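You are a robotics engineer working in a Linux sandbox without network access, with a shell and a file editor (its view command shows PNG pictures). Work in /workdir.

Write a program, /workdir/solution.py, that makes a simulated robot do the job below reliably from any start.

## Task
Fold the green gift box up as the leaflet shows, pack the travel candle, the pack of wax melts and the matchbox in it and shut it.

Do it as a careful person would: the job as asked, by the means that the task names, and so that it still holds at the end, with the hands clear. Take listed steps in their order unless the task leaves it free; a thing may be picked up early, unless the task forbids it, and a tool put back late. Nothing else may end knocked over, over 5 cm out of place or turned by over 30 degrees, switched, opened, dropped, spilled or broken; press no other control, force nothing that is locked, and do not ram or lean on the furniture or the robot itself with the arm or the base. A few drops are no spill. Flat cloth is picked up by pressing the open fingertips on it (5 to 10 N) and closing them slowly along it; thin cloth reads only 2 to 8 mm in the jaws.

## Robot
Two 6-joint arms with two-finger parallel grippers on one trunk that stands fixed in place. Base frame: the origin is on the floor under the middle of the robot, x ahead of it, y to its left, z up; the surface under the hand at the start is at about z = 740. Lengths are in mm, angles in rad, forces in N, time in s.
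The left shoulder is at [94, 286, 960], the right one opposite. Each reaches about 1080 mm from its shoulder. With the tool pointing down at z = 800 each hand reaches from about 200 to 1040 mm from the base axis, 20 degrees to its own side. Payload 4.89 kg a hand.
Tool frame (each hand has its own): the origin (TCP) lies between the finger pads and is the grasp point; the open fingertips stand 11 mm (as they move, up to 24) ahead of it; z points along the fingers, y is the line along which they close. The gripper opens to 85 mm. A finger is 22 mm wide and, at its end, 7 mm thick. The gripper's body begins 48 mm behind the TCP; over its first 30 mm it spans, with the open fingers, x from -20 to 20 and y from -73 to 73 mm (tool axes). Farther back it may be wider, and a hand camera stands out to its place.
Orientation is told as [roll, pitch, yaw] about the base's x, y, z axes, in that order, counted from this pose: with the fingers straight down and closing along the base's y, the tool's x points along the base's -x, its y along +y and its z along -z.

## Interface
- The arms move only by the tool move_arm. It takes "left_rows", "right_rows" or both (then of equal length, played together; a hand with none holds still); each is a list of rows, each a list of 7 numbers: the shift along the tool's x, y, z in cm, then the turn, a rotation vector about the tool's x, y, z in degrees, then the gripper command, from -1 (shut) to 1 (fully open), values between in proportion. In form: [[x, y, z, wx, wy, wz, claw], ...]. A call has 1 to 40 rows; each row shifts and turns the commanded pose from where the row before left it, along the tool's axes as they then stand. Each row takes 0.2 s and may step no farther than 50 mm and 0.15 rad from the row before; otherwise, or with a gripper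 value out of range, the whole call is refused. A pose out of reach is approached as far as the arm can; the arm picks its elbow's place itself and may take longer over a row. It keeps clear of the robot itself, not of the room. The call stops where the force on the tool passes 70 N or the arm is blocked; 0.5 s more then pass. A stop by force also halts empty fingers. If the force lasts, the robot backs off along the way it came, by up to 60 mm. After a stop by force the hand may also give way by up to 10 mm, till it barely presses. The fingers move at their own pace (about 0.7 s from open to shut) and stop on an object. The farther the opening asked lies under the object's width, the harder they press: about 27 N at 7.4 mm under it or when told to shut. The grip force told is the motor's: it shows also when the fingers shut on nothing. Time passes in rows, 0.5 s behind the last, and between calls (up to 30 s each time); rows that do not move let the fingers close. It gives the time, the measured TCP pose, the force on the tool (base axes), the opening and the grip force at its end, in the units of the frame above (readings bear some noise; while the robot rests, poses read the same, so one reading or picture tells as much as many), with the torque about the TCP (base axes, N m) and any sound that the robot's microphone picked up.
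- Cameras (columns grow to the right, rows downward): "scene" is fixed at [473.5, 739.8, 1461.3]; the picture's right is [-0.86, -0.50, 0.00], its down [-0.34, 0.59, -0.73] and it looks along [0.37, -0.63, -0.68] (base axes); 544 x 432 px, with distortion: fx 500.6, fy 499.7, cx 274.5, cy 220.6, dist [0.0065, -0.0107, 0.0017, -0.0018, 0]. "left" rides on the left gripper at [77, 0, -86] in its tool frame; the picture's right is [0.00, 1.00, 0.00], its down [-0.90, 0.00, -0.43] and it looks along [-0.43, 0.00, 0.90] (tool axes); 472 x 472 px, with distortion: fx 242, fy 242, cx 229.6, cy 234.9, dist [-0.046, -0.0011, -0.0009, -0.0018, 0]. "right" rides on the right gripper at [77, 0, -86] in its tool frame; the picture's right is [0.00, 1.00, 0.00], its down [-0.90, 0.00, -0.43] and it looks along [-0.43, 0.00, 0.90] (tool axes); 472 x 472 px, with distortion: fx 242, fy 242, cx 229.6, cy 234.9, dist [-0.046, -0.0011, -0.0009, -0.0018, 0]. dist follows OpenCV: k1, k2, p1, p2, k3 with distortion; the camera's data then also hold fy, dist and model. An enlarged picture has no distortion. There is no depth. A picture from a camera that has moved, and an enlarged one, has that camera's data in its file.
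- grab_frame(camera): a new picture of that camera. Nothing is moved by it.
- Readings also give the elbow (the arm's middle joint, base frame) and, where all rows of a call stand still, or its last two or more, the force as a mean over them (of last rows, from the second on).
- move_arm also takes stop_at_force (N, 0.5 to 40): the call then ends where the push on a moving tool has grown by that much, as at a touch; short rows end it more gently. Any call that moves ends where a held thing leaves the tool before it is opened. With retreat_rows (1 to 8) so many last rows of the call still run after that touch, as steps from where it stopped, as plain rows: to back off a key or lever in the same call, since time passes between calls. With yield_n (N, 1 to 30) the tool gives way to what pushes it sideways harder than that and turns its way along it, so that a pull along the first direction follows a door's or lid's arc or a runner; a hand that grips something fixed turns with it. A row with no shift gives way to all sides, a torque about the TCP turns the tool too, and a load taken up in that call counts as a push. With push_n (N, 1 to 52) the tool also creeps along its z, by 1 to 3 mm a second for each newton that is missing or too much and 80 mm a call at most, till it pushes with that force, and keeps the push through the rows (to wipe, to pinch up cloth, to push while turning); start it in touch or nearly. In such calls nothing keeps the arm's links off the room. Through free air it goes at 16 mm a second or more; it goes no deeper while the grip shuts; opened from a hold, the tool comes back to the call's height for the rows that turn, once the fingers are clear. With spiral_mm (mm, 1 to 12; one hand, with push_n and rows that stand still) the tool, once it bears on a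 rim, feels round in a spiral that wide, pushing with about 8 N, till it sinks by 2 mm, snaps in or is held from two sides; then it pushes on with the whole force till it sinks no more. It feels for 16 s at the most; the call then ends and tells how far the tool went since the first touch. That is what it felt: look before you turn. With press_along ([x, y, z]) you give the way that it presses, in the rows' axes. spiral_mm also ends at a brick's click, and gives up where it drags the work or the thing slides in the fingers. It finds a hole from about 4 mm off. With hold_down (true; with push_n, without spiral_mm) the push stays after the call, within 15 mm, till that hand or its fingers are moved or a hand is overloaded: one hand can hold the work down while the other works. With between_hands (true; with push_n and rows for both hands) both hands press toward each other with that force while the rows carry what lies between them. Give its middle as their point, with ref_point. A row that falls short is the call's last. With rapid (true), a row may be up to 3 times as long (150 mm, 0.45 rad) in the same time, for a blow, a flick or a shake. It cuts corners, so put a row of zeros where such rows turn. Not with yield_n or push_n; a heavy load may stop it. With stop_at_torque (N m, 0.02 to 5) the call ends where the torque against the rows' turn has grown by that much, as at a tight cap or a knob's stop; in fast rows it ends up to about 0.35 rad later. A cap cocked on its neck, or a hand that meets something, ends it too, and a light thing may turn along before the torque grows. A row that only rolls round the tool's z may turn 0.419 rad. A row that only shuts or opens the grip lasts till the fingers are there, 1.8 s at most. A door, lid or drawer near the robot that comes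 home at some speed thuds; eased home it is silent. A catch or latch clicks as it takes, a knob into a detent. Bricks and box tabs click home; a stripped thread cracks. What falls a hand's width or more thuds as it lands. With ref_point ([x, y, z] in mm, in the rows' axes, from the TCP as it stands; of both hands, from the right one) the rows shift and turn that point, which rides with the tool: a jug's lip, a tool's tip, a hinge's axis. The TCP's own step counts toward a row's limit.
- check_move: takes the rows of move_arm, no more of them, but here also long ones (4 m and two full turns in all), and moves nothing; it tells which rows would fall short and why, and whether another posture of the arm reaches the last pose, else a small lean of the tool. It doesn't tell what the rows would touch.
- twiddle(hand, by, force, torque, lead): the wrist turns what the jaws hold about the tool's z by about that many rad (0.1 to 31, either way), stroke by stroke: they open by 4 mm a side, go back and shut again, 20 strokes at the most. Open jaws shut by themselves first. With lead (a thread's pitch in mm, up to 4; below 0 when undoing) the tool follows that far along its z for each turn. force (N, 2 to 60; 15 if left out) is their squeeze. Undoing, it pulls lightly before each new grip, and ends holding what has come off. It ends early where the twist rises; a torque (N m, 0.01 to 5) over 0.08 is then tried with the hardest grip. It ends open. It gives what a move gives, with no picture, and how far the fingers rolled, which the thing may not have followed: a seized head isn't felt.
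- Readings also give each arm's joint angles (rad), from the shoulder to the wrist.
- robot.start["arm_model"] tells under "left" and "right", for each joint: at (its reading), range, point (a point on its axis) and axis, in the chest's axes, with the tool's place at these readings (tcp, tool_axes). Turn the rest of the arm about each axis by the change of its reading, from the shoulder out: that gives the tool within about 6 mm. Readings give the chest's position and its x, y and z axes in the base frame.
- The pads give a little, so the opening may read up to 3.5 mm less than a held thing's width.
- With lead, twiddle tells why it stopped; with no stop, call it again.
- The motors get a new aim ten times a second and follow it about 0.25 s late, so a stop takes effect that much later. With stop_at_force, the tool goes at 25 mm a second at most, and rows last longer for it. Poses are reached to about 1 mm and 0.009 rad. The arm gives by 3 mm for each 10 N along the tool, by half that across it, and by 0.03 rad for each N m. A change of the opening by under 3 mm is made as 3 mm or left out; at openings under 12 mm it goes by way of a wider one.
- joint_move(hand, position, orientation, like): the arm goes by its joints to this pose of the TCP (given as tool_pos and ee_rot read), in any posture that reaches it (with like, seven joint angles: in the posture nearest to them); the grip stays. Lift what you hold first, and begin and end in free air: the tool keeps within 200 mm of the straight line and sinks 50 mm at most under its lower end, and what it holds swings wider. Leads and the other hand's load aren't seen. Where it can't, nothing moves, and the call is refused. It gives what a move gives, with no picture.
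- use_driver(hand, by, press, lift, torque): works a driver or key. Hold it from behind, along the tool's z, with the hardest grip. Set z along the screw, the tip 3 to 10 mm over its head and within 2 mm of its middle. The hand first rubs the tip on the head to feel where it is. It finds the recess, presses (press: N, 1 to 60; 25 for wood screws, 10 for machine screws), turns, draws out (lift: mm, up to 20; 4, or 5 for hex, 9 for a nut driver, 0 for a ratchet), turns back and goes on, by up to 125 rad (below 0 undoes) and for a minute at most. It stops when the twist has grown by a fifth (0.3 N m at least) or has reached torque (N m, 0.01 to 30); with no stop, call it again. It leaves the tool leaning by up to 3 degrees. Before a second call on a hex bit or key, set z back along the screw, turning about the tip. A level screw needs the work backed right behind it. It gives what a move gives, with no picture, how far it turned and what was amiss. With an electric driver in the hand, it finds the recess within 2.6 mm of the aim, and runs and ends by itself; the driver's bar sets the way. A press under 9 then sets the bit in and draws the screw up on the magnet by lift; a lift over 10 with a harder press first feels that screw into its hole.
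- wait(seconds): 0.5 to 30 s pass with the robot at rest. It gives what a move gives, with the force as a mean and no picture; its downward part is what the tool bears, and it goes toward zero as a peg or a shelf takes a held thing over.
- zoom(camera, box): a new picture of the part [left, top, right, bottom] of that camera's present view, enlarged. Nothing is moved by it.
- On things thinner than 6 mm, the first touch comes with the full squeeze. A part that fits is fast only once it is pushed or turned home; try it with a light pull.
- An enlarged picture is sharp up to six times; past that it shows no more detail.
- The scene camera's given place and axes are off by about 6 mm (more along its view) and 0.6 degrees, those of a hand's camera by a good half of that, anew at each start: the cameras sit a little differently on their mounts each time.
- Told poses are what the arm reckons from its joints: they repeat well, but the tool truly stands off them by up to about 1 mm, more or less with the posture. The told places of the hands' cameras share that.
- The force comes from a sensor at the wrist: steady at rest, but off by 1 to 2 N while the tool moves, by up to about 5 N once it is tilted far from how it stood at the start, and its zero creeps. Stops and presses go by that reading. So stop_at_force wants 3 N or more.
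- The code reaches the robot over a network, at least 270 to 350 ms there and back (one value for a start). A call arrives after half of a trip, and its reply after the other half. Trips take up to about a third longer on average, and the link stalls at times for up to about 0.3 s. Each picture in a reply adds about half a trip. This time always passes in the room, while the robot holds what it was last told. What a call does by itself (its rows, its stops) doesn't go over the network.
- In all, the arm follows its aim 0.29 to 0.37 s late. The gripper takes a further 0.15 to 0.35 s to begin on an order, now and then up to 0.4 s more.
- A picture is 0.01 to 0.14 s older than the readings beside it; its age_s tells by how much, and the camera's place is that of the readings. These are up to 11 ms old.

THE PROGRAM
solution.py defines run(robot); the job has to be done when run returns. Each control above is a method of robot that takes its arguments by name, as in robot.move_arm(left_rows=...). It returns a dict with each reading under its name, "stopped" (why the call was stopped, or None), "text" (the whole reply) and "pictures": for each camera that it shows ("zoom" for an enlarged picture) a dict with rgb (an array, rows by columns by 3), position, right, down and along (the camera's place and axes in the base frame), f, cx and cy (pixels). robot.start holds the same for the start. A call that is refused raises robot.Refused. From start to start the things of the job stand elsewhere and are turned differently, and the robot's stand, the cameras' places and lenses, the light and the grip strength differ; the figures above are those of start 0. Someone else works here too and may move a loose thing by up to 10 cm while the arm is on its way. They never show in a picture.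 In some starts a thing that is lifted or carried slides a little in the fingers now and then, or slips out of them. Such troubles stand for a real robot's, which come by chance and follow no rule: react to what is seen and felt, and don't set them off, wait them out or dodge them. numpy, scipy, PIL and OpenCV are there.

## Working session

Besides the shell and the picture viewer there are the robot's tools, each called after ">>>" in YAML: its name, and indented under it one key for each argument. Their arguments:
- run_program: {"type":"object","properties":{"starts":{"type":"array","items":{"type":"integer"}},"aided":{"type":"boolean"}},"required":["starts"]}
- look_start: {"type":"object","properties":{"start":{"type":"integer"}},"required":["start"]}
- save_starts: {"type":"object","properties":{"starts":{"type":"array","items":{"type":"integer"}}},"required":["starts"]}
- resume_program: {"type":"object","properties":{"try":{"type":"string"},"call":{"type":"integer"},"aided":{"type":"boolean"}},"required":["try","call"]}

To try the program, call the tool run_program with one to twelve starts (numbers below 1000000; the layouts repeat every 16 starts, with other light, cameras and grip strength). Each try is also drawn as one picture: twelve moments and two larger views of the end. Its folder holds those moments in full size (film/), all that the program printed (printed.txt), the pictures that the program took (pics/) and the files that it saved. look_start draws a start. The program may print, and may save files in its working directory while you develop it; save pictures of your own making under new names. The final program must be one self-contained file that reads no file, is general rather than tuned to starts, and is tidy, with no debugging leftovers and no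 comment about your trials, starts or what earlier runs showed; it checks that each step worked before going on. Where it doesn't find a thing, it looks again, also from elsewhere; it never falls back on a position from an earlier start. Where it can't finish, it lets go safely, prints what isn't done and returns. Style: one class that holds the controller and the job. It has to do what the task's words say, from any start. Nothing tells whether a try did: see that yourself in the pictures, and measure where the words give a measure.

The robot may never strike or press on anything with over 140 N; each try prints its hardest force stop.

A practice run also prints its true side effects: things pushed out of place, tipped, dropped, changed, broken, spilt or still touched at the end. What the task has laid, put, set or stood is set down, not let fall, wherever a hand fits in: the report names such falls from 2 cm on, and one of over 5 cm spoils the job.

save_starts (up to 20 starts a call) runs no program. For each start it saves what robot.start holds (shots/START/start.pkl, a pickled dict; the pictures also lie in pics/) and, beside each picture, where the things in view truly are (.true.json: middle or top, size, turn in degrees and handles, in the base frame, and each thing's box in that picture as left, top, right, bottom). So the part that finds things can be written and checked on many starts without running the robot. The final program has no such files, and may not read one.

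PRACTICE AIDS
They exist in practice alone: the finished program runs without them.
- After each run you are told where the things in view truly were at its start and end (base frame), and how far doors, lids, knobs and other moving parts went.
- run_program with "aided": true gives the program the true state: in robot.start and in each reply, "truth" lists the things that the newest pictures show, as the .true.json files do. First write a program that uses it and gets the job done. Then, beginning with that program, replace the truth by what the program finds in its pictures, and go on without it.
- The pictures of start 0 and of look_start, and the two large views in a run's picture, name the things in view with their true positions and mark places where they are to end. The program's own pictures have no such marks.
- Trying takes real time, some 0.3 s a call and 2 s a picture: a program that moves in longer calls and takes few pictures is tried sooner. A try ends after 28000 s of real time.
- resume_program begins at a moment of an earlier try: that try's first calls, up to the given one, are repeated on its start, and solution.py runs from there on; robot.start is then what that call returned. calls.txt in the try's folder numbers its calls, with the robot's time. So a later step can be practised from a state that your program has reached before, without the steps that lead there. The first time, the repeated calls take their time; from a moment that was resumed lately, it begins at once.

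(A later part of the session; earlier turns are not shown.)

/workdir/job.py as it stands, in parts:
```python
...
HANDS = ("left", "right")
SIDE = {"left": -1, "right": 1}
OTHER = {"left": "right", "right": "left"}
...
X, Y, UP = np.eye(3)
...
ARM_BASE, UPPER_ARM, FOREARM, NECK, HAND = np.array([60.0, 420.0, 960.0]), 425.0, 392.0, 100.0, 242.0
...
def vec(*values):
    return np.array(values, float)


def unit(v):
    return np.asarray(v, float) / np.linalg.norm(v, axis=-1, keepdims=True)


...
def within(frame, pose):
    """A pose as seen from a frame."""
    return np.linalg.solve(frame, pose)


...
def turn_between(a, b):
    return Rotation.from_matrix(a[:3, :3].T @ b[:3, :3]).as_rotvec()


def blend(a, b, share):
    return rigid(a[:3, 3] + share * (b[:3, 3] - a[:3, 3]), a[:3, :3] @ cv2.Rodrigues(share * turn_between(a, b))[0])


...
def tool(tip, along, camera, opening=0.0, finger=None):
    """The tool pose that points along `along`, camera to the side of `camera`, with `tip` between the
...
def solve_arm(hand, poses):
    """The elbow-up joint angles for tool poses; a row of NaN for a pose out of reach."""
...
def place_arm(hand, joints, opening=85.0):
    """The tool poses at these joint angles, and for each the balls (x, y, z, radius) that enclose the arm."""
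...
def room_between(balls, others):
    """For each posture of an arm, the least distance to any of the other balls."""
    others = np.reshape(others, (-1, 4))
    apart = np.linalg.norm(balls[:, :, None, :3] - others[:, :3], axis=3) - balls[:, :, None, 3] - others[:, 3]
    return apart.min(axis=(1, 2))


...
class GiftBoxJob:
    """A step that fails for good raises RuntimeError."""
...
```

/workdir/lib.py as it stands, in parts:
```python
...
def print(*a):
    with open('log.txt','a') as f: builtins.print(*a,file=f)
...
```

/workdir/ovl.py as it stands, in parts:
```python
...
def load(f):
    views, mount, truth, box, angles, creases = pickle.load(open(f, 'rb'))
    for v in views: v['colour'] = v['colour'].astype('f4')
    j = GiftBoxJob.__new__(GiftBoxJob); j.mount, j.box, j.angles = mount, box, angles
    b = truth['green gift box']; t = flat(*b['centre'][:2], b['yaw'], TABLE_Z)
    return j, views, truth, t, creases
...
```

```bash
cd /workdir && cat runs/078_start653/printed.txt | head -40; cat runs/077_start671/printed.txt | head -40; cat runs/076_start671/printed.txt | head -30; head -c 600 runs/074_start653/calls.txt; cat dev.py
```

```text
stopped None
left_tool_pos [689.7, -44.8, 1064.7]
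left_ee_rot [0.002, 0.002, -0.64]
left_ft_force [-0.7, 0.0, 0.2]
left_opening 0.0
left_grasp_force 22.2
left_joint angles [0.464, 0.721, 0.0, 0.778, 1.497, 1.574, -0.175]
right_tool_pos [488.0, -312.6, 777.1]
right_ee_rot [-0.747, -0.328, 1.663]
right_ft_force [-0.4, 0.9, 3.0]
right_opening 2.0
right_joint angles [-0.386, 0.836, 0.0, 2.726, 4.182, 1.021, -1.738]
clock: 227.0
left_tool_pos: [689.7, -44.8, 1064.7]
left_ee_rot: [0.002, 0.002, -0.64]
left_ft_force: ...  out of reach, approached as far as the arm can: row 14 (row 14: the arm would meet the robot's body; short by 9.0 mm and 0.035 rad)
right joints allow a turn about the tool's z of: [4.712, -1.222]
chest position: [-0.1, 0.2, 960.1]
chest axes: [[1.0, 0.0, 0.0001], [0.0, 1.0, -0.0001], [-0.0001, 0.0001, 1.0]]
stopped None
left_tool_pos [678.3, 547.6, 801.7]
left_ee_rot [-0.002, -0.175, 0.523]
left_ft_force [-0.2, -0.8, -0.4]
left_opening 76.5
left_grasp_force 0.1
left_joint angles [-0.41, 0.553, 0.0, 1.883, 2.609, 1.588, 0.11]
right_tool_pos [532.2, 252.9, 1034.8]
right_ee_rot [-0.45, 0.314, 2.133]
right_ft_force [0.6, 1.7, -1.5]
right_opening 0.0
right_joint angles [0.918, 0.684, 0.0, 1.096, 2.129, 1.997, -1.363]
clock: 605.4
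left_tool_pos: [678.3, 547.6, 801.7]
left_ee_rot: [-0.002, -0.175, 0.523]
left_ft_force ...  allow a turn about the tool's z of: [3.142, -2.793]
chest position: [0.3, -0.1, 960.2]
chest axes: [[1.0, 0.0, 0.0], [0.0, 1.0, 0.0], [0.0, 0.0, 1.0]]
stopped None
left_tool_pos [681.0, 549.1, 788.3]
left_ee_rot [-0.002, -0.175, 0.522]
left_ft_force [-0.6, -0.4, 0.2]
left_opening 76.5
left_grasp_force 0.1
left_joint angles [-0.412, 0.585, 0.0, 1.88, 2.637, 1.588, 0.11]
right_tool_pos [532.2, 252.9, 1034.8]
right_ee_rot [-0.45, 0.314, 2.133]
right_ft_force [0.9, 1.4, -1.1]
right_opening 0.0
right_joint angles [0.918, 0.684, 0.0, 1.096, 2.129, 1.997, -1.363]
clock: 607.1
left_tool_pos: [681.0, 549.1, 788.3]
left_ee_rot: [-0.002, -0.175, 0.522]
left_ft_force ... sp_force: 21.7
right_joint angles: [0.918, 0.684, 0.0, 1.096, 2.129, 1.997, -1.363]
right_elbow: [218.1, -202.9, 1289.0]
left joints allow a turn about the tool's z of: [3.142, -2.793]
chest position: [0.3, -0.1, 960.2]
chest axes: [[1.0, 0.0, 0.0], [0.0, 1.0, 0.0], [0.0, 0.0, 1.0]]
1 2.5 s move_arm
2 2.8 s zoom
3 5.2 s move_arm
4 5.6 s zoom
5 6.1 s grab_frame
6 9.8 s move_arm
7 10.1 s zoom
8 33.0 s grab_frame
9 37.1 s move_arm
10 37.5 s zoom
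11 39.4 s move_arm
12 41.6 s move_arm
13 44.3 s move_arm
14 45.9 s move_arm
15 48.8 s move_arm
16 51.3 s move_arm
17 54.0 s move_arm
18 55.1 s move_arm
19 57.3 s move_arm
20 58.6 s move_arm
21 61.7 s move_arm
22 66.5 s move_arm
23 66.8 s zoom
24 68.7 s move_arm
25 70.8 s move_arm
26 72.8 s move_arm
27 75.1 s move_arm
28 78.6 s move_arm
29 81.2 s move_arm
30 83.8 s move_arm
31 84.9 s move_arm
32 87.1 s move_arm
33 88.4 s move_arm
34 9import builtins, pickle, sys, os, glob, time, traceback
from job import *
np.set_printoptions(precision=1, suppress=True, linewidth=200)
def log(*a):
    with open('log.txt', 'a') as f: builtins.print(*a, file=f)
SHORT={'front wall':'F','back wall':'B','lid':'LID','tuck flap':'TUCK'}
MINE={'front':'F','back':'B','lid':'LID','tuck':'TUCK'}
for s in ('left','right'):
    for n,m,k in (('front ear','front ear','fe'),('back ear','back ear','be'),('outer wall','outer','o'),('wall top','rim','t'),('inner wall','inner','i'),('lid wing','wing','w')):
        SHORT[f'{s} {n}']=MINE[f'{s} {m}']=s[0].upper()+k
class Spy:
    """wraps the robot: logs calls, keeps the truth"""
    def __init__(s, robot):
        s._r = robot; s.Refused = robot.Refused; s.start = dict(robot.start); s.truth = {}; s.n = 0; s.shown = {}; s.take(robot.start)
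    def take(s, r):
        s.fresh = set()
        for t in r.get('truth') or []:
            n = t['name'].replace('green gift box ', ''); n = SHORT.get(n, n); s.truth[n] = t; s.fresh.add(n)
    def state(s, everything=False):
        out = []
        for n in sorted(s.fresh):
            t = s.truth[n]
            if 'now' in t:
                if abs(t['now']-s.shown.get(n, 0)) > 2.5 or (everything and abs(t['now']) > 1): out.append(f"{n}={t['now']:.0f}"); s.shown[n] = t['now']
            elif 'centre' in t:
                v = np.array([*t['centre'], t['yaw'], t.get('tilt', 0)])
                if np.abs(v-s.shown.get(n, 1e9)).max() > 2.5: out.append(f"{n.split()[-1] if n in THINGS or 'box' in n else n}@"+','.join(f'{x:.0f}' for x in v)); s.shown[n] = v
        return ' '.join(out)
    def __getattr__(s, name):
        f = getattr(s._r, name)
        def call(**kw):
            r = f(**kw); s.n += 1; s.take(r)
            fr = sys._getframe(1); names = []
            while fr and len(names) < 14: names.append(fr.f_code.co_name); fr = fr.f_back
            who = [n for n in names if n not in ('send', 'follow', 'go', 'call', '<lambda>', '<dictcomp>', '<listcomp>', '<genexpr>', '<module>', 'run', 'g')][:2]
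            msg = f"[{s.n}] {'<'.join(who)}"; note = ''
            for h in HANDS:
                if h+'_rows' in kw:
                    F = np.array(r[h+'_ft_force']); msg += f' {h[0].upper()}'
                    if np.linalg.norm(F) > 7: note += f' F={F}'
                    if (r[h+'_grasp_force'] > 3 and r[h+'_opening'] > .2 and 'set_jaw' in who) or 'set_down' in who: note += f" o={r[h+'_opening']}/{r[h+'_grasp_force']:.0f}N"
            if r.get('stopped'): note += ' STOP '+r['stopped'][8:62]
            extra = [l for l in r['text'].split('\n') if l and not l.startswith(('left_', 'right_', 'clock', 'chest', 'left joints', 'right joints', 'stopped', 'stops so'))]
            if extra and name in ('move_arm', 'wait'): note += ' !'+' / '.join(extra)[:140]
            st = s.state()
            if st or note: log(msg+note, st)
            return r
        return call
class Dev(GiftBoxJob):
    def __init__(s, robot, resume=None, until=None, cheat=False):
        spy = Spy(robot); s.first_step = 0; s.until = until
        if resume:
            t, k = resume.split(':')
            d, spy.n, spy.truth = pickle.load(open(glob.glob(f'/workdir/runs/{t}*/mark_{k}.pkl')[0], 'rb')); s.__dict__.update(d); s.robot = spy; s.first_step = int(k); s.until = until
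        else: super().__init__(spy)
        s.spy = spy; s.cheat = cheat
    def steps(s):
        def wrapped(k, what, f):
            def g():
                d = {a: v for a, v in s.__dict__.items() if a not in ('robot', 'spy')}
                pickle.dump((d, s.spy.n, s.spy.truth), open(f'mark_{k}.pkl', 'wb')); log(f'=== {k} {what}: call {s.spy.n} t={s.now["clock"]:.0f}')
                try: f()
                except BaseException as e: log('FAIL', repr(e), [f'{x.name}:{x.lineno}' for x in traceback.extract_tb(e.__traceback__)][-6:]); raise
            return what, g
        return [wrapped(k, *x) for k, x in enumerate(super().steps())][s.first_step:s.until]
    def resync(s, box=True):
        s.now = s.spy.start; s.aim = {h: s.pose(h) for h in HANDS}; s.jaw = {h: min(85., s.now[h+'_opening']) for h in HANDS}
        if box: s.box = s.true_box()
    def true_box(s):
        b = s.spy.truth.get('green gift box'); return None if b is None else flat(*b['centre'][:2], b['yaw'], TABLE_Z)
    def plan(s):
        super().plan(); W = lambda p: '(%.0f,%.0f,%.0f)' % (*within(s.table, p)[:2, 3], heading_of(within(s.table, p)))
        log(f'table {heading_of(s.table):.1f} d={s.table[:2,3]@s.table[:2,1]:.0f} ends {s.ends} clutter {s.clutter.n} blank {W(s.box)} '+' '.join(map(W,s.places.values())), s.holder, s.closer, s.swing)
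    def keep(s, tag, views, *more):
        pickle.dump(([{k: v.astype('f2') if k == 'colour' else v for k, v in w.items()} for w in views if w], dict(s.mount), s.spy.truth, *more), open(f'v_{s.spy.n}_{tag}.pkl', 'wb'))
    def search_box(s, views, creases):
        s.keep('box', views, s.box, dict(s.angles), creases); return super().search_box(views, creases)
    def find_clutter(s, views):
        s.keep('survey', views, s.table, s.ends, s.box, s.things); return super().find_clutter(views)
    def fit_box(s, views, box, angles, creases, cameras):
        b, a, q = super().fit_box(views, box, angles, creases, cameras); T = s.spy.truth; t = s.true_box()
        err = '' if t is None else 'err %.1f,%.1f,%.1f' % (*within(t, b)[:2, 3], heading_of(within(t, b)))
        log(f'   fit[{s.spy.n}] {len(views)}v q={q:.2f} {err}', *(f"{MINE[c]} {a[c]:.0f}/{T.get(MINE[c], {}).get('now', np.nan) if MINE[c] in s.spy.fresh else np.nan:.0f}" for c in creases))
        if s.cheat and t is not None and not cameras:
            return t, {**a, **{c: T[MINE[c]]['now'] for c in creases if MINE[c] in T}}, 1
        return b, a, q
    def spot_things(s, names, views, near=None):
        s.keep('thing', views, list(names), near, s.table, s.ends); ok = super().spot_things(names, views, near); T = s.spy.truth
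        log(f'   spot[{s.spy.n}]', ok, *(f"{n.split()[-1]} {(s.things[n][:2,3]-T[n]['centre'][:2]).round(1)}"+('' if n == CANDLE else f" {wrap(2*(heading_of(s.things[n])-T[n]['yaw']))/2:.0f}") for n in names if n in s.things and n in T))
        return ok
    def take(s, name, hand, grip, width):
        s.grip = grip; s.dev = np.zeros(3); return super().take(name, hand, grip, width)
    def send(s, h, goals, options):
        r = super().send(h, goals, options)
        if s.load[h] in s.spy.fresh:
            t = s.spy.truth[s.load[h]]; want = s.pose(h) @ np.linalg.inv(s.grip); e = carry(np.linalg.inv(want), t['centre'])
            if np.abs(e-s.dev).max() > 3.5 or t.get('tilt', 0) > 6: log(f'    in hand {e} tilt {t.get("tilt",0)}'); s.dev = e
        e = s.pose(h)[:3, 3]-s.aim[h][:3, 3]; a = np.degrees(np.linalg.norm(turn_between(s.pose(h), s.aim[h])))
        if 'push_n' not in options and (np.linalg.norm(e) > 7 or a > 2): log(f'    {h} off by {e} {a:.1f}deg')
        return r
```

```bash
cd /workdir && cat parts/d_see.py
```

```text
    # ------------------------------------------------------------------ seeing

    def view(self, camera, picture=None):
        """A picture, with how much redder and bluer than green, and how bright, each pixel is. The arms are
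        blacked out."""
        picture = picture or self.robot.grab_frame(camera=camera)["pictures"][camera]
        light = np.log(cv2.GaussianBlur(picture["rgb"].astype(np.float32), (0, 0), 0.7) + 8)
        colour = np.dstack([light[..., 0] - light[..., 1], light[..., 2] - light[..., 1], np.exp(light.max(2))])
        view = dict(picture, camera=camera, colour=colour, told=camera_pose(picture))
        around = np.array([(cos(a) * cos(b), sin(a) * cos(b), sin(b)) for a in range(0, 360, 45) for b in (-60, 0, 60)])
        for hand in HANDS:
            for ball in self.arm(hand)[0, :FIRST_HAND_BALL if hand == camera else FIRST_FINGER_BALL]:
                shell = ball[:3] + around * (ball[3] * 1.15 + 4)
                if carry(np.linalg.inv(view["told"]), shell)[:, 2].min() > 15:
                    cv2.fillConvexPoly(colour, cv2.convexHull(np.int32(self.project(view, shell))), (0, 0, 0))
        return view

    def close_up(self, camera, target, radius):
        """An enlarged view of what lies within `radius` of the target."""
        picture = self.first_pictures[camera]
        told = camera_pose(picture) if camera == "scene" else self.pose(camera) @ self.on_hand[camera]
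        middle = self.project(dict(picture, camera=camera, told=told), target)
        half, size = picture["f"] * radius / np.linalg.norm(target - told[:3, 3]), vec(*picture["rgb"].shape[1::-1])
        half = np.minimum(half, size / 2)
        middle = np.clip(middle, half, size - half)
        box = [int(edge) for edge in np.r_[middle - half, middle + half]]
        return self.view(camera, self.robot.zoom(camera=camera, box=box)["pictures"]["zoom"])

    def look(self, hand, target, radius, way, distance, camera=(0, 0, 0)):
        """A close-up of the target from about `distance` away in the direction `way`, if it can be with the camera on
        the hand's side `camera`; None if the hand gets nowhere near."""
        ways = np.array([unit(way)] + [(cos(a) * cos(up), sin(a) * cos(up), sin(up))
                                       for up in (25, 38, 51, 64, 77) for a in range(0, 360, 20 + 20 * (up > 70))])
        poses, costs = [], []
        for towards, share in itertools.product(ways[ways @ ways[0] > 0.4], (1, 0.8, 1.3)):
            aimed = tool((0, 0, 0), -towards, X + 0.1 * Y)[:3, :3]
            for roll in range(0, 360, 30):
                axes = aimed @ turn(UP, roll)
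                poses.append(rigid(target + towards * distance * share - axes @ HAND_CAMERA, axes))
                costs.append(5 * np.linalg.norm(towards - ways[0]) + 4 * abs(share - 1) - 3 * axes[:, 0] @ camera)
        joints = solve_arm(hand, poses)
        costs = np.where(joints[:, 2] > 0.4, costs + abs(joints - self.joints(hand)) @ LEVERS / 700, np.inf)
        near, beside, tries = self.loose_points(), self.arm(OTHER[hand]), 0
        for k in np.argsort(costs)[:min(400, np.isfinite(costs).sum())]:
            arm = place_arm(hand, joints[k], self.jaw[hand])[1]
            sight = as_balls(np.linspace(carry(poses[k], HAND_CAMERA), target, 8)[:-2], 20)
            hindered = OTHER[hand] in self.busy and min(room_between(arm, beside) - 25, room_between(beside, sight)) < 0
            if self.room(arm, near) > 30 and not hindered and tries < 4:
                try:
                    self.travel(hand, poses[k])
                except RuntimeError:
                    tries += 1
                    continue
                self.make_way(OTHER[hand], sight + (0, 0, 0, 40))
                return self.close_up(hand, target, radius)
        return None

    def eye(self, view):
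        return view["told"] @ self.mount[view["camera"]]

    def project(self, view, points):
        local = carry(np.linalg.inv(self.eye(view)), points)
        x, y = (local[..., k] / np.maximum(local[..., 2], 1e-3) for k in (0, 1))
        x, y = np.clip(x, -1.6, 1.6), np.clip(y, -1.6, 1.6)
        k1, k2, p1, p2, k3 = view.get("dist", np.zeros(5))
        r2 = x * x + y * y
        gain = 1 + r2 * (k1 + r2 * (k2 + r2 * k3))
        x, y = x * gain + 2 * p1 * x * y + p2 * (r2 + 2 * x * x), y * gain + p1 * (r2 + 2 * y * y) + 2 * p2 * x * y
        return np.stack([view["cx"] + view["f"] * x, view["cy"] + view.get("fy", view["f"]) * y], axis=-1)

    @staticmethod
    def sample(view, pixels):
        return cv2.remap(view["colour"], pixels.astype(np.float32), None, cv2.INTER_LINEAR)

    def colours(self, view, points):
        return self.sample(view, self.project(view, points))

    def find_table(self, views):
        """Sets the table's frame (x along the near edge, y away from the robot) and its ends."""
        points = grid(np.arange(0, 1500, 5.0), np.arange(-1300, 1300, 5.0), TABLE_Z)
        seen = [self.colours(view, points) for view in views]
        wood = np.any([cv2.morphologyEx(np.uint8(is_wood(c)), cv2.MORPH_OPEN, disc(3)) for c in seen], axis=0)
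        card = np.any([is_card(c) for c in seen], axis=0)
        count, labels, stats, _ = cv2.connectedComponentsWithStats(
            cv2.morphologyEx(np.uint8(wood | card), cv2.MORPH_CLOSE, disc(4)))
        if count < 2 or stats[1:, cv2.CC_STAT_AREA].max() < 4000:
            return False
        top = (labels == 1 + stats[1:, cv2.CC_STAT_AREA].argmax()) & (cv2.morphologyEx(np.uint8(wood), cv2.MORPH_CLOSE, disc(4)) > 0)
        floor = np.any([c[..., 2] > 30 for c in seen], axis=0) & ~card & ~top
        rim = points[top & (cv2.erode(np.uint8(top), disc(1)) == 0) & (cv2.dilate(np.uint8(floor), disc(1)) > 0)]
        best = 0
        for heading in np.arange(-160, -20, 0.5):
            axes = turn(UP, heading)
            depth, (low, high) = rim @ axes[:, 1], np.percentile(points[top][::7] @ axes, (1, 99), axis=0)
            for offset in np.arange(low[1] - 30, low[1] + 30, 3):
                on_edge = abs(depth - offset) < 6
                # The near edge is one of the long sides.
                if on_edge.sum() > best and (high - low).argmax() == 0:
                    best, edge = on_edge.sum(), rim[on_edge, :2]
        if best < 50:
            return False
        dx, dy, x, y = cv2.fitLine(np.float32(edge), cv2.DIST_HUBER, 0, 0.01, 0.01).ravel()
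        self.table = flat(x, y, np.degrees(np.arctan2(dy, dx)) + 180 * (dy > 0), TABLE_Z)
        self.ends = np.percentile(carry(np.linalg.inv(self.table), points[top])[:, 0], [0.3, 99.7])
        return True

    def find_edge(self, view):
        """Sets the table's frame more exactly, by a view of its near edge from above."""
        xs, ys = np.arange(*self.ends, 4.0), np.arange(-50, 50.0)
        colour = self.colours(view, carry(self.table, grid(xs, ys)))
        wood = np.float32(is_wood(colour))
        floor = (1 - wood) * ~is_card(colour) * (colour[..., 2] > 25)
        step = cv2.blur(wood, (1, 13))[13:] * cv2.blur(floor, (1, 13))[:-13]
        seen = step.max(0) > 0.7
        if seen.sum() < 40:
            return False
        edge = np.c_[xs, ys[step.argmax(0)] + 6.5][seen]
        dx, dy, x, y = cv2.fitLine(np.float32(edge), cv2.DIST_HUBER, 0, 0.01, 0.01).ravel()
        self.table = self.table @ flat(0, y - x * dy / dx, np.degrees(np.arctan(dy / dx)))
        return True

    def find_clutter(self, views):
        """Notes where anything but the card and the three things stands on the table. Its far strip is left alone."""
        cells = grid(np.arange(self.ends[0] + 40, self.ends[1] - 40, 5.0), np.arange(60, 550, 5.0))
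        points = carry(self.table, cells)
        seen = [self.colours(view, points) for view in views]
        free = [is_wood(c) for c in seen] + [np.linalg.norm(points - pose[:3, 3], axis=2) < 65 for pose in self.things.values()]
        free.append(cKDTree(self.loose_points()).query(points)[0] < 30)
        taken = np.any([c[..., 2] > 30 for c in seen], axis=0) & ~np.any(free, axis=0)
        taken = cv2.morphologyEx(np.uint8(taken), cv2.MORPH_OPEN, disc(3)) > 0
        self.clutter = cKDTree(np.vstack([cells[taken], cells[-1]])[:, :2])

    def find_blank(self, views):
        """The rough pose of the flat blank, or None."""
        xs, ys = np.arange(0, 1500, 6.0), np.arange(-1200, 1200, 6.0)
        seen = [self.colours(view, grid(xs, ys, TABLE_Z + CARD)) for view in views]
        votes = np.float32(np.where(np.any([is_wood(c) for c in seen], axis=0), -1,
                                    np.any([is_card(c) for c in seen], axis=0)))
        best, pose = 0.55, None
        for heading in range(0, 360, 4):
            shape = np.zeros((101, 101), np.float32)
            for name in PANELS:
                cv2.fillPoly(shape, [np.int32(np.round(carry(flat(300, 300, heading), outline_of(name))[:, :2] / 6))], 1)
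            _, score, _, (column, row) = cv2.minMaxLoc(cv2.filter2D(votes, -1, shape / shape.sum(),
                                                                    borderType=cv2.BORDER_CONSTANT))
            if score > best:
                best, pose = score, flat(xs[column], ys[row], heading, TABLE_Z)
        return pose

    def silhouette(self, view, box, angles, scale=1.0):
        shape = np.zeros(np.int32(scale * vec(*view["colour"].shape[:2])), np.uint8)
        for name in PANELS:
            corners = self.project(view, carry(box @ folded(name, angles), outline_of(name)))
            cv2.fillPoly(shape, [np.int32(corners * scale * 8)], 1, shift=3)
        return shape

    def search_box(self, views, creases):
        """Shifts, turns and bends the model until it covers the green in the views best. Returns pose and angles."""
        def unpack(values):
            bent = {name: self.angles.get(name, 0.0) + change for name, change in zip(creases, values[3:])}
            return self.box @ flat(*values[:3]), {**self.angles, **bent}

        def cover(values):
            total = sum((vote * self.silhouette(view, *unpack(values), 0.3)).sum() for view, vote in zip(views, votes))
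            return total / green - 1e-4 * abs(values).sum()

        votes = [cv2.resize(np.float32(np.where(is_card(view["colour"]), 1, -1.0 * (view["colour"][..., 2] > 32))),
                            self.silhouette(view, self.box, {}, 0.3).shape[::-1], interpolation=cv2.INTER_AREA)
                 for view in views]
        green = sum(np.maximum(vote, 0).sum() for vote in votes) + 1
        values = np.zeros(3 + len(creases))
        best = cover(values)
        for step in (4, 40, 40, 16, 16, 16, 6, 6):
            for change in np.diag([1, 1, 0.4] + [1] * len(creases)) * step:
                for trial in (values + change, values - change):
                    score = cover(trial)
                    if score > best:
                        best, values = score, trial
        return unpack(values)

    def outline_matches(self, view, box, angles, reach):
        """Pairs the card's outline, as the model has it, with green edges up to `reach` pixels away. Gives the
        matched points' indices, edge pixels and outward normals, and how many points were in plain view."""
        frames = {name: box @ folded(name, angles) for name in PANELS}
        shape = self.silhouette(view, box, angles)
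        pixels, ahead = (self.project(view, np.vstack([carry(frames[name], points + step * ways)
                                                       for name, (points, ways) in EDGES.items()])) for step in (0, 1))
        normals = unit((ahead - pixels)[:, ::-1] * (1, -1) + 1e-9)
        sides = np.float32(pixels[:, None] + normals[:, None] * vec(-5, -2.5, 2.5, 5)[:, None])
        covered = cv2.remap(shape, sides, None, cv2.INTER_NEAREST) > 0
        index = np.flatnonzero((covered == (1, 1, 0, 0)).all(1) | (covered == (0, 0, 1, 1)).all(1))
        if len(index) == 0:
            return index, pixels[index], normals[index], 0
        pixels, normals = pixels[index], normals[index] * np.where(covered[index, :1], 1, -1)
        steps = np.arange(-reach - 3, reach + 3.1, 0.5)
        colour = self.sample(view, pixels[:, None] + normals[:, None] * steps[:, None])
        card, lit = is_card(colour), colour[..., 2] > 32
        green = np.clip(0.1 - colour[..., 0], 0, 0.5)
        fall = green[:, :-12] + green[:, 3:-9] - green[:, 9:-3] - green[:, 12:]
        fall *= card[:, :-12] & ~card[:, 12:] & lit[:, 12:]
        at = (fall * (1 - 0.4 * abs(steps[6:-6]) / reach)).argmax(1)
        rows = np.arange(len(index))[:, None]
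        found = fall[rows[:, 0], at] > 0.3
        slope = np.maximum(0, -np.diff(green[rows, at[:, None] + np.arange(13)])) ** 2 + 1e-9
        offset = steps[at] + slope @ (np.arange(12) / 2 + 0.25) / slope.sum(1)
        middle = len(steps) // 2
        plain = (lit | card)[:, middle - 6] & lit[:, middle + 6]
        return index[found], (pixels + normals * offset[:, None])[found], normals[found], plain.sum()

    def fit_box(self, views, box, angles, creases, cameras):
        """Fits the box's pose, the named creases and the named cameras' mounts to the card's outline in the views.
        Returns the pose, the angles and the share of the outline that agrees."""
        def unpack(values):
            for camera, error in zip(cameras, values[4 + len(creases):].reshape(-1, 6)):
                self.mount[camera] = rigid(error[:3], cv2.Rodrigues(np.radians(error[3:]))[0])
            bent = {name: angles.get(name, 0.0) + change for name, change in zip(creases, values[4:])}
            return box @ flat(*values[:3]), {**angles, **bent}

        def misses(values):
            pose, bent = unpack(values)
            points = np.vstack([carry(pose @ folded(name, bent), EDGES[name][0]) for name in PANELS])
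            return np.concatenate([dot(self.project(view, points[index]) - pixels, normals) + values[3]
                                   for view, (index, pixels, normals, _) in zip(views, matches)])

        def cost(values):
            miss = misses(values)
            return np.r_[np.sign(miss) * scale * np.sqrt(np.log1p((miss / scale) ** 2)), 2 * values / spread]

        spread = np.r_[60, 60, 20, 0.5, [12] * len(creases), np.tile([3, 3, 3, 0.35, 0.35, 0.35], len(cameras))]
        values = np.zeros(len(spread))
        for reach in (20, 10, 6, 4):
            matches, scale = [self.outline_matches(view, *unpack(values), reach) for view in views], reach / 4
            values = least_squares(cost, values, max_nfev=15).x
        agree = np.sum(abs(misses(values)) < 2.5) / max(60, sum(match[3] for match in matches))
        return *unpack(values), agree

    def locate_box(self, *vantages, creases=()):
        """Measures the box's pose and the named creases. A vantage is a hand, the direction in the box's frame that
        it looks from, and optionally the side for its camera. Where the views don't agree with the model, the hands
        look again from farther away."""
        points = card_points(self.angles)
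        middle = (points.min(0) + points.max(0)) / 2
        radius = np.linalg.norm(points - middle, axis=1).max() + 20
        for farther, swing, enough in ((1, 0, 0.65), (1.35, 35, 0.6), (1.35, -35, 0.55), (1, 0, 0.5)):
            target, axes, views = carry(self.box, middle), self.box[:3, :3] @ turn(UP, swing), []
            for hand, way, *camera in vantages:
                views.append(self.look(hand, target, radius * farther, axes @ way, (200 + 0.75 * radius) * farther,
                                       *(axes @ side for side in camera)))
            views = [view for view in views if view] + [self.close_up("scene", target, radius * farther + 40)]
            if farther > 1 and self.angles.get("back", 0) < 10:
                blank = self.find_blank(views)
                self.box = self.box if blank is None else blank
            mounts, cameras = dict(self.mount), [] if self.calibrated else sorted({view["camera"] for view in views})
            box, angles, agree = self.fit_box(views, *self.search_box(views, creases), creases, cameras)
            if agree > enough:
                self.note_box(box)
                self.angles = angles
                return views
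            self.mount = mounts
        raise RuntimeError("the box cannot be made out")

    def note_box(self, box):
        """What is packed moves with the box."""
        self.things.update({name: box @ within(self.box, self.things[name]) for name in self.packed})
        self.box = box

    def spot_thing(self, name, view, near=None):
        """The pose of a thing's middle, x along its length, and how well it shows; or None."""
        height = THINGS[name]["size"][2]
        cell = 2.0 if near is None else 1.0
        if near is None:
            points = carry(self.table, grid(np.arange(*self.ends, cell), np.arange(-20, 640, cell), height))
        else:
            points = grid(*(np.arange(-170, 170, cell) + near[k, 3] for k in (0, 1)), TABLE_Z + height)
        colour = self.colours(view, points)
        for shade in (0,) if near is None else (0, 0.1, 0.2):
            mask = cv2.morphologyEx(np.uint8(is_thing(name, colour, shade)), cv2.MORPH_CLOSE, disc(5 / cell))
            mask = cv2.morphologyEx(mask, cv2.MORPH_OPEN, disc(4 / cell))
            finds = [self.match_patch(name, view, np.float32(points[rim[:, 0, 1], rim[:, 0, 0], :2]), cell)
                     for rim in cv2.findContours(mask, cv2.RETR_EXTERNAL, cv2.CHAIN_APPROX_NONE)[0]]
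            if any(finds):
                return max(filter(None, finds), key=lambda find: find[1])
        return None

    def match_patch(self, name, view, rim, cell):
        """Takes a patch of the right colour for the thing's top. Gives the pose and how well it fits, or None."""
        length, width, height = THINGS[name]["size"]
        (x, y), sides, heading = cv2.minAreaRect(rim)
        pose = flat(x, y, heading + 90 * (sides[0] < sides[1]), TABLE_Z + height / 2)
        eye = within(pose, self.eye(view))[:3, 3]
        if name == CANDLE:
            ring = self.colours(view, carry(pose, [[(27 * cos(a), 27 * sin(a), height / 2) for a in range(0, 360, 10)]]))
            if np.mean(ring[..., 1] < -0.35) < 0.5:
                return None
            expected, flank, filled = (LABEL, LABEL), np.zeros(2), np.pi / 4
        else:
            # The sides that face the camera widen the patch.
            expected, flank, filled = (length, width), height * abs(eye[:2]) / eye[2], 1.0
        excess = vec(max(sides), min(sides)) + cell - expected
        extra = np.clip(excess, 0, flank)
        miss = abs(excess - extra).max()
        if miss > 8 or cv2.contourArea(rim) < 0.75 * filled * sides[0] * sides[1]:
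            return None
        return pose @ flat(*(-np.sign(eye[:2]) * extra / 2)), 1 / np.linalg.norm(eye) / (4 + miss)

    def spot_things(self, names, views, near=None):
        """Updates the named things' poses from their best view. Returns whether all were seen."""
        seen = 0
        for name in names:
            finds = [find for find in (self.spot_thing(name, view, near) for view in views if view) if find]
            if finds:
                pose, before = max(finds, key=lambda find: find[1])[0], self.things.get(name, np.eye(4))
                turned = 0 if name == CANDLE else wrap(2 * (heading_of(pose) - heading_of(before))) / 2
                self.things[name], seen = rigid(pose[:3, 3], before[:3, :3] @ turn(UP, turned)), seen + 1
        return seen == len(names)

    def spot_tumbled(self, name, view):
        """Takes a patch in the box that is neither card nor a packed thing for a thing that has not landed flat."""
        cells = grid(np.arange(-78, 79, 2.0), np.arange(-44, 45, 2.0), 20)
        colour = self.colours(view, carry(self.box, cells))
        patch = ~is_card(colour) & (colour[..., 2] > 40) & (cKDTree(self.packed_points()).query(cells[..., :2])[0] > 10)
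        patch = cv2.morphologyEx(np.uint8(patch), cv2.MORPH_OPEN, disc(2)) > 0
        if patch.sum() < 100:
            return False
        (x, y), sides, heading = cv2.minAreaRect(np.float32(cells[patch, :2]))
        self.things[name] = self.box @ flat(x, y, heading + 90 * (sides[0] < sides[1]), 20)
        return True

    def roam(self):
        """Views of the whole table from the free hands, from one place after another."""
        middle = self.ends.mean()
        for offset, depth, distance in ((260, 230, 520), (100, 330, 420), (420, 300, 420), (250, 100, 380)):
            for hand in HANDS:
                target = carry(self.table, (middle + SIDE[hand] * offset, depth, 0))
                for looker in (hand, OTHER[hand]):
                    view = looker not in self.busy and self.look(
                        looker, target, distance, self.table[:3, :3] @ (0, -0.45, 1), distance, -0.3 * self.table[:3, 1])
                    if view:
                        yield view
                        break
```

```bash
cd /workdir && cat runs/079_start653/printed.txt | cut -c1-300 | head -5; cat > probe2_solution.py <<'EOF'
import sys, pickle; sys.path.insert(0,'/workdir')
from job import *
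def rows_of(P): return [[*map(float,within(a,b)[:3,3]/10),*map(float,np.degrees(turn_between(a,b))),-1.0] for a,b in zip(P,P[1:])]
def run(robot):
    j=GiftBoxJob.__new__(GiftBoxJob); j.now=robot.start
    here={h:j.pose(h) for h in HANDS}; rng=np.random.default_rng(1); out=[]; shown=set()
    def rand(hand, lo, hi):
        while True:
            p=rng.uniform(lo,hi)*(1,-SIDE[hand],1)
            z=unit(vec(*rng.normal(0,.6,2),-1)); c=vec(*rng.normal(0,1,2),0)
            pose=tool(p,z,c); q=solve_arm(hand,pose)[0]
            if not np.isnan(q).any() and q[2]>.4 and abs(q[5])<2.2: return pose
    def ask(R):
        try: t=robot.check_move(**{h+'_rows':rows_of(R[h]) for h in R})['text']
        except robot.Refused as e: t='REFUSED '+str(e)
        key=t[:25]
        if key not in shown: shown.add(key); print(t[:500])
        return t
    n=0
    while n<330:
        mover=HANDS[n%2]; still=OTHER[mover]
        A=rand(still,(350,-250,760),(850,500,1100)); B=rand(mover,(350,0,760),(850,600,1100))
        SA=place_arm(still,solve_arm(still,A),0)[1]; SB=place_arm(mover,solve_arm(mover,B),0)[1]
        if room_between(SB,SA)[0]<90: continue
        C=rand(mover,(300,-450,760),(850,200,1150)); C=blend(B,C,1)
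        line=[blend(B,C,s) for s in np.linspace(0,1,100)]
        Q=solve_arm(mover,line)
        bad=np.isnan(Q).any(1); k=bad.argmax() if bad.any() else 100
        if k<10: continue
        d=room_between(place_arm(mover,Q[:k],0)[1],SA)
        if d.min()>-30 or abs(np.diff(Q[:k],axis=0)).max()>.2: continue
        b=(d<-30).argmax(); a=np.flatnonzero(d[:b]>80)[-1]
        P=[blend(line[a],line[b],s) for s in np.linspace(0,1,34)]
        R={mover:[here[mover],B,B,B]+P, still:[here[still],here[still],blend(here[still],A,.5),A]+[A]*34}
        t=ask(R); n+=1
        out.append(('arms',mover,A,np.array(P),t))
    n=0
    while n<200:
        mover=HANDS[n%2]
        B=rand(mover,(450,100,760),(750,600,1000)); C=rand(mover,(150,-100,760),(520,600,1050))
        line=[blend(B,C,s) for s in np.linspace(0,1,38)]
        Q=solve_arm(mover,line)
        if np.isnan(Q).any() or abs(np.diff(Q,axis=0)).max()>.3: continue
        far=tool((600,-SIDE[OTHER[mover]]*750,1050),-UP,-X)
        R={mover:[here[mover],here[mover]]+line, OTHER[mover]:[here[OTHER[mover]]]+[far]*39}
        t=ask(R); n+=1
        out.append(('body',mover,far,np.array(line),t))
    pickle.dump(out,open('probe.pkl','wb'))
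EOF
cp probe2_solution.py solution.py
```

```text
right hand would fall short: row 13, 14, 15, 16, 17, 18, 19, 20, 21, 22, 23, 24, 25, 26, 27, 28, 29, 30, 31 (row 13: the arm would meet the robot's body; short by 7.0 mm and 0.0 rad; no clear posture reaches the last pose from here; it does with the tool turned by [-0.087, -0.227, -0.087] rad about 
0.62 -0.8 z850: 200 e robot's body | z870: 155 e robot's body | z887: 150 e robot's body | z920: 140 e robot's body | z960: 145 e robot's body | z1000: 145 e robot's body
0.62 -0.39 z850: 160 e robot's body | z870: 160 e robot's body | z887: 150 e robot's body | z920: 140 e robot's body | z960: 145 e robot's body | z1000: 140 e robot's body
0.62 0 z850: 160 e robot's body | z870: 155 e robot's body | z887: 150 e robot's body | z920: 135 e robot's body | z960: 145 e robot's body | z1000: 140 e robot's body
0.62 0.5 z850: 225 e robot's body | z870: 150 e robot's body | z887: 145 e robot's body | z920: 135 e robot's body | z960: 140 e robot's body | z1000: 140 e robot's body
```

>>> run_program:
  starts: [0]

```text
start 0: the program ran to its end; ended at 212 s after 530 calls; force stops 0; side effects: none; picture: runs/080_start0/film.png
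truly, at the start (base frame, mm): green gift box middle [723.0, 197.0, 741.0], turned -80.0 degrees; travel candle middle [932.0, 410.0, 753.0], turned -36.0 degrees; green gift box inside top [727.0, 198.0, 742.0], turned -80.0 degrees; pack of wax melts middle [807.0, -87.0, 749.0], turned -152.0 degrees; matchbox middle [899.0, -40.0, 748.0], turned -161.0 degrees; green gift box left front ear middle [624.0, 293.0, 741.0], turned to -0.0 degrees (shut 90.0, open 0.0); green gift box left inner wall middle [692.0, 379.0, 741.0], turned to 0.0 degrees (shut 90.0, open 0.0); green gift box left wall top middle [697.0, 348.0, 741.0], turned to 0.0 degrees (shut 90.0, open 0.0); green gift box left outer wall middle [703.0, 316.0, 741.0], turned to -0.0 degrees (shut 90.0, open 0.0); green gift box front wall middle [641.0, 183.0, 741.0], turned to 0.0 degrees (shut 90.0, open 0.0); green gift box right inner wall middle [754.0, 14.0, 741.0], turned to 0.0 degrees (shut 90.0, open 0.0); green gift box left back ear middle [785.0, 321.0, 741.0], turned to 0.0 degrees (shut 90.0, open 0.0); green gift box right front ear middle [661.0, 73.0, 741.0], turned to -0.0 degrees (shut 90.0, open 0.0); green gift box right wall top middle [749.0, 46.0, 741.0], turned to 0.0 degrees (shut 90.0, open 0.0); green gift box right outer wall middle [743.0, 78.0, 741.0], turned to -0.0 degrees (shut 90.0, open 0.0); green gift box back wall middle [805.0, 211.0, 741.0], turned to -0.0 degrees (shut 90.0, open 0.0)
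truly, at the end (base frame, mm): green gift box middle [723.0, 197.0, 741.0], turned -80.0 degrees; travel candle middle [932.0, 410.0, 753.0], turned -36.0 degrees; green gift box inside top [727.0, 198.0, 742.0], turned -80.0 degrees; pack of wax melts middle [807.0, -87.0, 749.0], turned -152.0 degrees; matchbox middle [899.0, -40.0, 748.0], turned -161.0 degrees; green gift box left front ear middle [624.0, 293.0, 741.0], turned to -0.0 degrees (shut 90.0, open 0.0); green gift box left inner wall middle [692.0, 379.0, 741.0], turned to 0.0 degrees (shut 90.0, open 0.0); green gift box left wall top middle [697.0, 348.0, 741.0], turned to 0.0 degrees (shut 90.0, open 0.0); green gift box left outer wall middle [703.0, 316.0, 741.0], turned to -0.0 degrees (shut 90.0, open 0.0); green gift box front wall middle [641.0, 183.0, 741.0], turned to 0.0 degrees (shut 90.0, open 0.0); green gift box right inner wall middle [754.0, 14.0, 741.0], turned to 0.0 degrees (shut 90.0, open 0.0); green gift box left back ear middle [785.0, 321.0, 741.0], turned to 0.0 degrees (shut 90.0, open 0.0); green gift box right front ear middle [661.0, 73.0, 741.0], turned to -0.0 degrees (shut 90.0, open 0.0); green gift box right wall top middle [749.0, 46.0, 741.0], turned to 0.0 degrees (shut 90.0, open 0.0); green gift box right outer wall middle [743.0, 78.0, 741.0], turned to -0.0 degrees (shut 90.0, open 0.0); green gift box back wall middle [805.0, 211.0, 741.0], turned to -0.0 degrees (shut 90.0, open 0.0)
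truly, parts that move: green gift box left front ear turns from 90 (shut) to 0 (open) degrees: -0 at the start, -0 to -0 on the way, -0 at the end; green gift box left inner wall turns from 90 (shut) to 0 (open) degrees: 0 at the start, 0 to 0 on the way, 0 at the end; green gift box left wall top turns from 90 (shut) to 0 (open) degrees: 0 at the start, 0 to 0 on the way, 0 at the end; green gift box left outer wall turns from 90 (shut) to 0 (open) degrees: -0 at the start, -0 to -0 on the way, -0 at the end; green gift box front wall turns from 90 (shut) to 0 (open) degrees: 0 at the start, 0 to 0 on the way, 0 at the end; green gift box right inner wall turns from 90 (shut) to 0 (open) degrees: 0 at the start, 0 to 0 on the way, 0 at the end; green gift box left back ear turns from 90 (shut) to 0 (open) degrees: 0 at the start, 0 to 0 on the way, 0 at the end; green gift box right front ear turns from 90 (shut) to 0 (open) degrees: -0 at the start, -0 to -0 on the way, -0 at the end
left hand would fall short: row 30, 31, 32, 33, 34, 35, 36, 37 (row 30: the arm would meet the other arm; short by 5.0 mm and 0.0 rad; another posture of the arm reaches the last pose)
every row is in reach
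right hand would fall short: row 37 (row 37: the arm would meet the other arm; short by 6.0 mm and 0.017 rad; another posture of the arm reaches the last pose)
```

```bash
cd /workdir && cp job.py solution.py && cat > guardstat.py <<'EOF'
import pickle, collections
from job import *
np.set_printoptions(precision=0, suppress=True, linewidth=200)
out=pickle.load(open('runs/080_start0/probe.pkl','rb'))
names=['upper']*6+['elbow']*3+['fore']*8+['w1']*4+['w2']*3+['hand']*6+['cam']*4+['grip']*4+['fing']*6
S=collections.defaultdict(list); other=collections.Counter()
for kind,mover,A,P,t in out:
    if kind!='arms': continue
    still=OTHER[mover]
    m=re.search(mover+r' hand would fall short.*?\(row (\d+): ([^;]*); short by ([\d.]+)',t)
    ms=re.search(still+r' hand would fall short.*?\(row (\d+): ([^;]*)',t)
    if ms and int(ms.group(1))<5: other['still early']+=1; continue
    SA=place_arm(still,solve_arm(still,A),0)[1][0]
    if not m: k=33; other['never']+=1
    else:
        k=int(m.group(1))-4
        if k<1 or 'other arm' not in m.group(2): other[m.group(2), k<1]+=1; continue
    B=place_arm(mover,solve_arm(mover,P[k-1]),0)[1][0]
    D=np.linalg.norm(B[:,None,:3]-SA[:,:3],axis=2)-B[:,None,3]-SA[:,3]
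    i,l=np.unravel_index(D.argmin(),D.shape)
    S[tuple(sorted((names[i],names[l])))].append(D.min())
print(other)
for k,v in sorted(S.items(),key=lambda kv:-max(kv[1])): print(k,len(v),np.sort(v)[::-1][:16])
print('body')
for kind,mover,A,P,t in out:
    if kind!='body': continue
    m=re.search(mover+r' hand would fall short.*?\(row (\d+): ([^;]*); short by ([\d.]+)',t)
    if not m: continue
    k=int(m.group(1))-2
    if k<1: print('early',m.group(2)); continue
    q=solve_arm(mover,P[k-1]); B=place_arm(mover,q,0)[1][0]*(1,-SIDE[mover],1,1)
    ped=np.hypot(*(B[:,:2]-ARM_BASE[:2]).T)-B[:,3]; ped[:12]=999; i=ped.argmin()
    beam=np.hypot(*np.maximum(0,[B[:,0]-175,B[:,2]-798]))-B[:,3]; beam[:17]=999; l=beam.argmin()
    up=(np.linalg.norm(B[17:,None,:3]-B[:9,:3],axis=2)-B[17:,None,3]-B[:9,3]).min()
    print(m.group(2)[-16:],np.round(q[0],1).tolist(),'ped %.0f'%ped[i],names[i],B[i,:3],'beam %.0f'%beam[l],names[l],B[l,:3],'self %.0f'%up)
EOF
python3 guardstat.py
```

```text
Counter({'never': 41, ("the arm would meet the robot's body", True): 3})
('hand', 'upper') 12 [ 36.  26.  23.  12.  11.  10.   9. -11. -15. -16. -18. -22.]
('elbow', 'hand') 17 [34. 25. 25. 18. 17. 15. 10.  9.  9.  7.  7.  6.  5.  3.  0. -1.]
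('fore', 'grip') 4 [29. 21. 21.  3.]
('upper', 'w2') 2 [24. -5.]
('grip', 'hand') 47 [23. 19. 14. 11. 10. 10.  9.  3.  2.  2.  2.  0. -1. -1. -1. -2.]
('fing', 'w2') 10 [ 23.  19.  15.  12.   6.   3.   2.   2.   1. -12.]
('elbow', 'w2') 5 [19. 16.  9.  4.  3.]
('elbow', 'grip') 2 [18.  8.]
('hand', 'w2') 35 [18.  1. -1. -2. -3. -4. -4. -6. -6. -6. -6. -7. -7. -7. -7. -7.]
('cam', 'w1') 3 [ 15.   0. -11.]
('fing', 'hand') 12 [ 15.  -2.  -9. -11. -18. -24. -24. -29. -29. -29. -29. -30.]
('fing', 'fore') 2 [14. 13.]
('fore', 'w2') 1 [12.]
('fore', 'hand') 7 [ 11.   3.  -2.  -8.  -9. -10. -11.]
('grip', 'w2') 26 [9. 9. 5. 5. 5. 4. 4. 4. 3. 3. 2. 2. 1. 1. 1. 0.]
('grip', 'w1') 3 [ 9.  4. -3.]
('cam', 'fore') 1 [6.]
('cam', 'w2') 32 [ 5.  4.  2.  1. -0. -1. -1. -1. -2. -2. -2. -2. -3. -3. -3. -4.]
('cam', 'fing') 6 [  3.   2. -11. -13. -19. -26.]
('w2', 'w2') 3 [ 1. -6. -7.]
('cam', 'hand') 36 [  1.  -0.  -1.  -2.  -4.  -4.  -6.  -6.  -6.  -6.  -6.  -7.  -8.  -9.  -9. -10.]
('elbow', 'w1') 1 [0.]
('hand', 'hand') 20 [ -0.  -3.  -4.  -6.  -6.  -6.  -7.  -7.  -8.  -8.  -9.  -9.  -9.  -9.  -9. -10.]
('grip', 'upper') 1 [-4.]
('hand', 'w1') 7 [ -7.  -7.  -9.  -9.  -9. -10. -11.]
('fing', 'w1') 2 [-8. -8.]
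('w1', 'w2') 1 [-8.]
('cam', 'cam') 6 [-11. -23. -24. -26. -29. -31.]
('cam', 'grip') 4 [-12. -13. -27. -29.]
('grip', 'grip') 11 [-15. -21. -26. -27. -27. -29. -29. -29. -29. -30. -31.]
('fing', 'grip') 7 [-16. -17. -26. -29. -29. -29. -31.]
('upper', 'w1') 1 [-16.]
body
the robot's body [-1.1, -0.9, 2.6, 1.5, 1.2, 0.1] ped -39 fore [  64.  413. 1182.] beam 164 fing [302. 437. 922.] self 26
the robot's body [1.2, 0.5, 1.8, 2.1, 1.8, 0.3] ped 290 fore [ 191.  109. 1206.] beam 18 grip [ 167. -145.  841.] self 255
the robot's body [0.8, 0.2, 2.4, 2.2, 1.9, 1.7] ped 112 fore [ 164.  299. 1234.] beam 15 fing [203. 181. 801.] self 133
the robot's body [-0.8, -0.9, 2.5, 1.8, 1.8, -0.6] ped -37 fore [  71.  422. 1222.] beam 203 fing [269. 514. 992.] self 107
the robot's body [0.6, -0.0, 2.6, 2.6, 1.2, -2.1] ped 21 fore [ 114.  376. 1242.] beam -2 fing [180.  87. 808.] self 66
the robot's body [-1.2, -0.5, 2.7, 1.7, 1.1, -1.7] ped -27 fore [  59.  399. 1209.] beam 114 cam [227. 508. 926.] self 27
the robot's body [-0.9, -0.9, 2.6, 2.0, 1.3, 0.1] ped -40 fore [  64.  413. 1169.] beam 207 grip [ 279.  491. 1005.] self 51
the robot's body [-0.5, -1.0, 2.6, 1.5, 1.1, -2.0] ped -22 fore [  85.  426. 1188.] beam 191 fing [295. 264. 963.] self 33
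the robot's body [1.4, 0.2, 2.3, 2.4, 2.4, -0.1] ped 136 fore [  87.  238. 1242.] beam 75 fing [190.  30. 885.] self 165
et the other arm [1.2, 0.6, 1.5, 1.5, 2.1, -1.5] ped 331 fore [ 208.   71. 1246.] beam 131 fing [273. -85. 904.] self 265
the robot's body [-0.8, -0.4, 2.6, 1.4, 1.0, 1.0] ped -26 fore [  50.  400. 1254.] beam 151 fing [305. 275. 898.] self 24
the robot's body [-0.6, -0.3, 2.6, 1.7, 1.9, -1.4] ped -39 fore [  69.  418. 1252.] beam 31 fing [170. 437. 842.] self 33
the robot's body [-0.8, -0.9, 2.3, 1.4, 1.7, -0.5] ped -34 fore [  74.  424. 1268.] beam 214 fing [ 236.  464. 1016.] self 97
the robot's body [-0.9, -0.2, 2.6, 1.5, 1.3, -0.8] ped -17 fore [  85.  439. 1259.] beam 95 fing [263. 352. 860.] self 27
```

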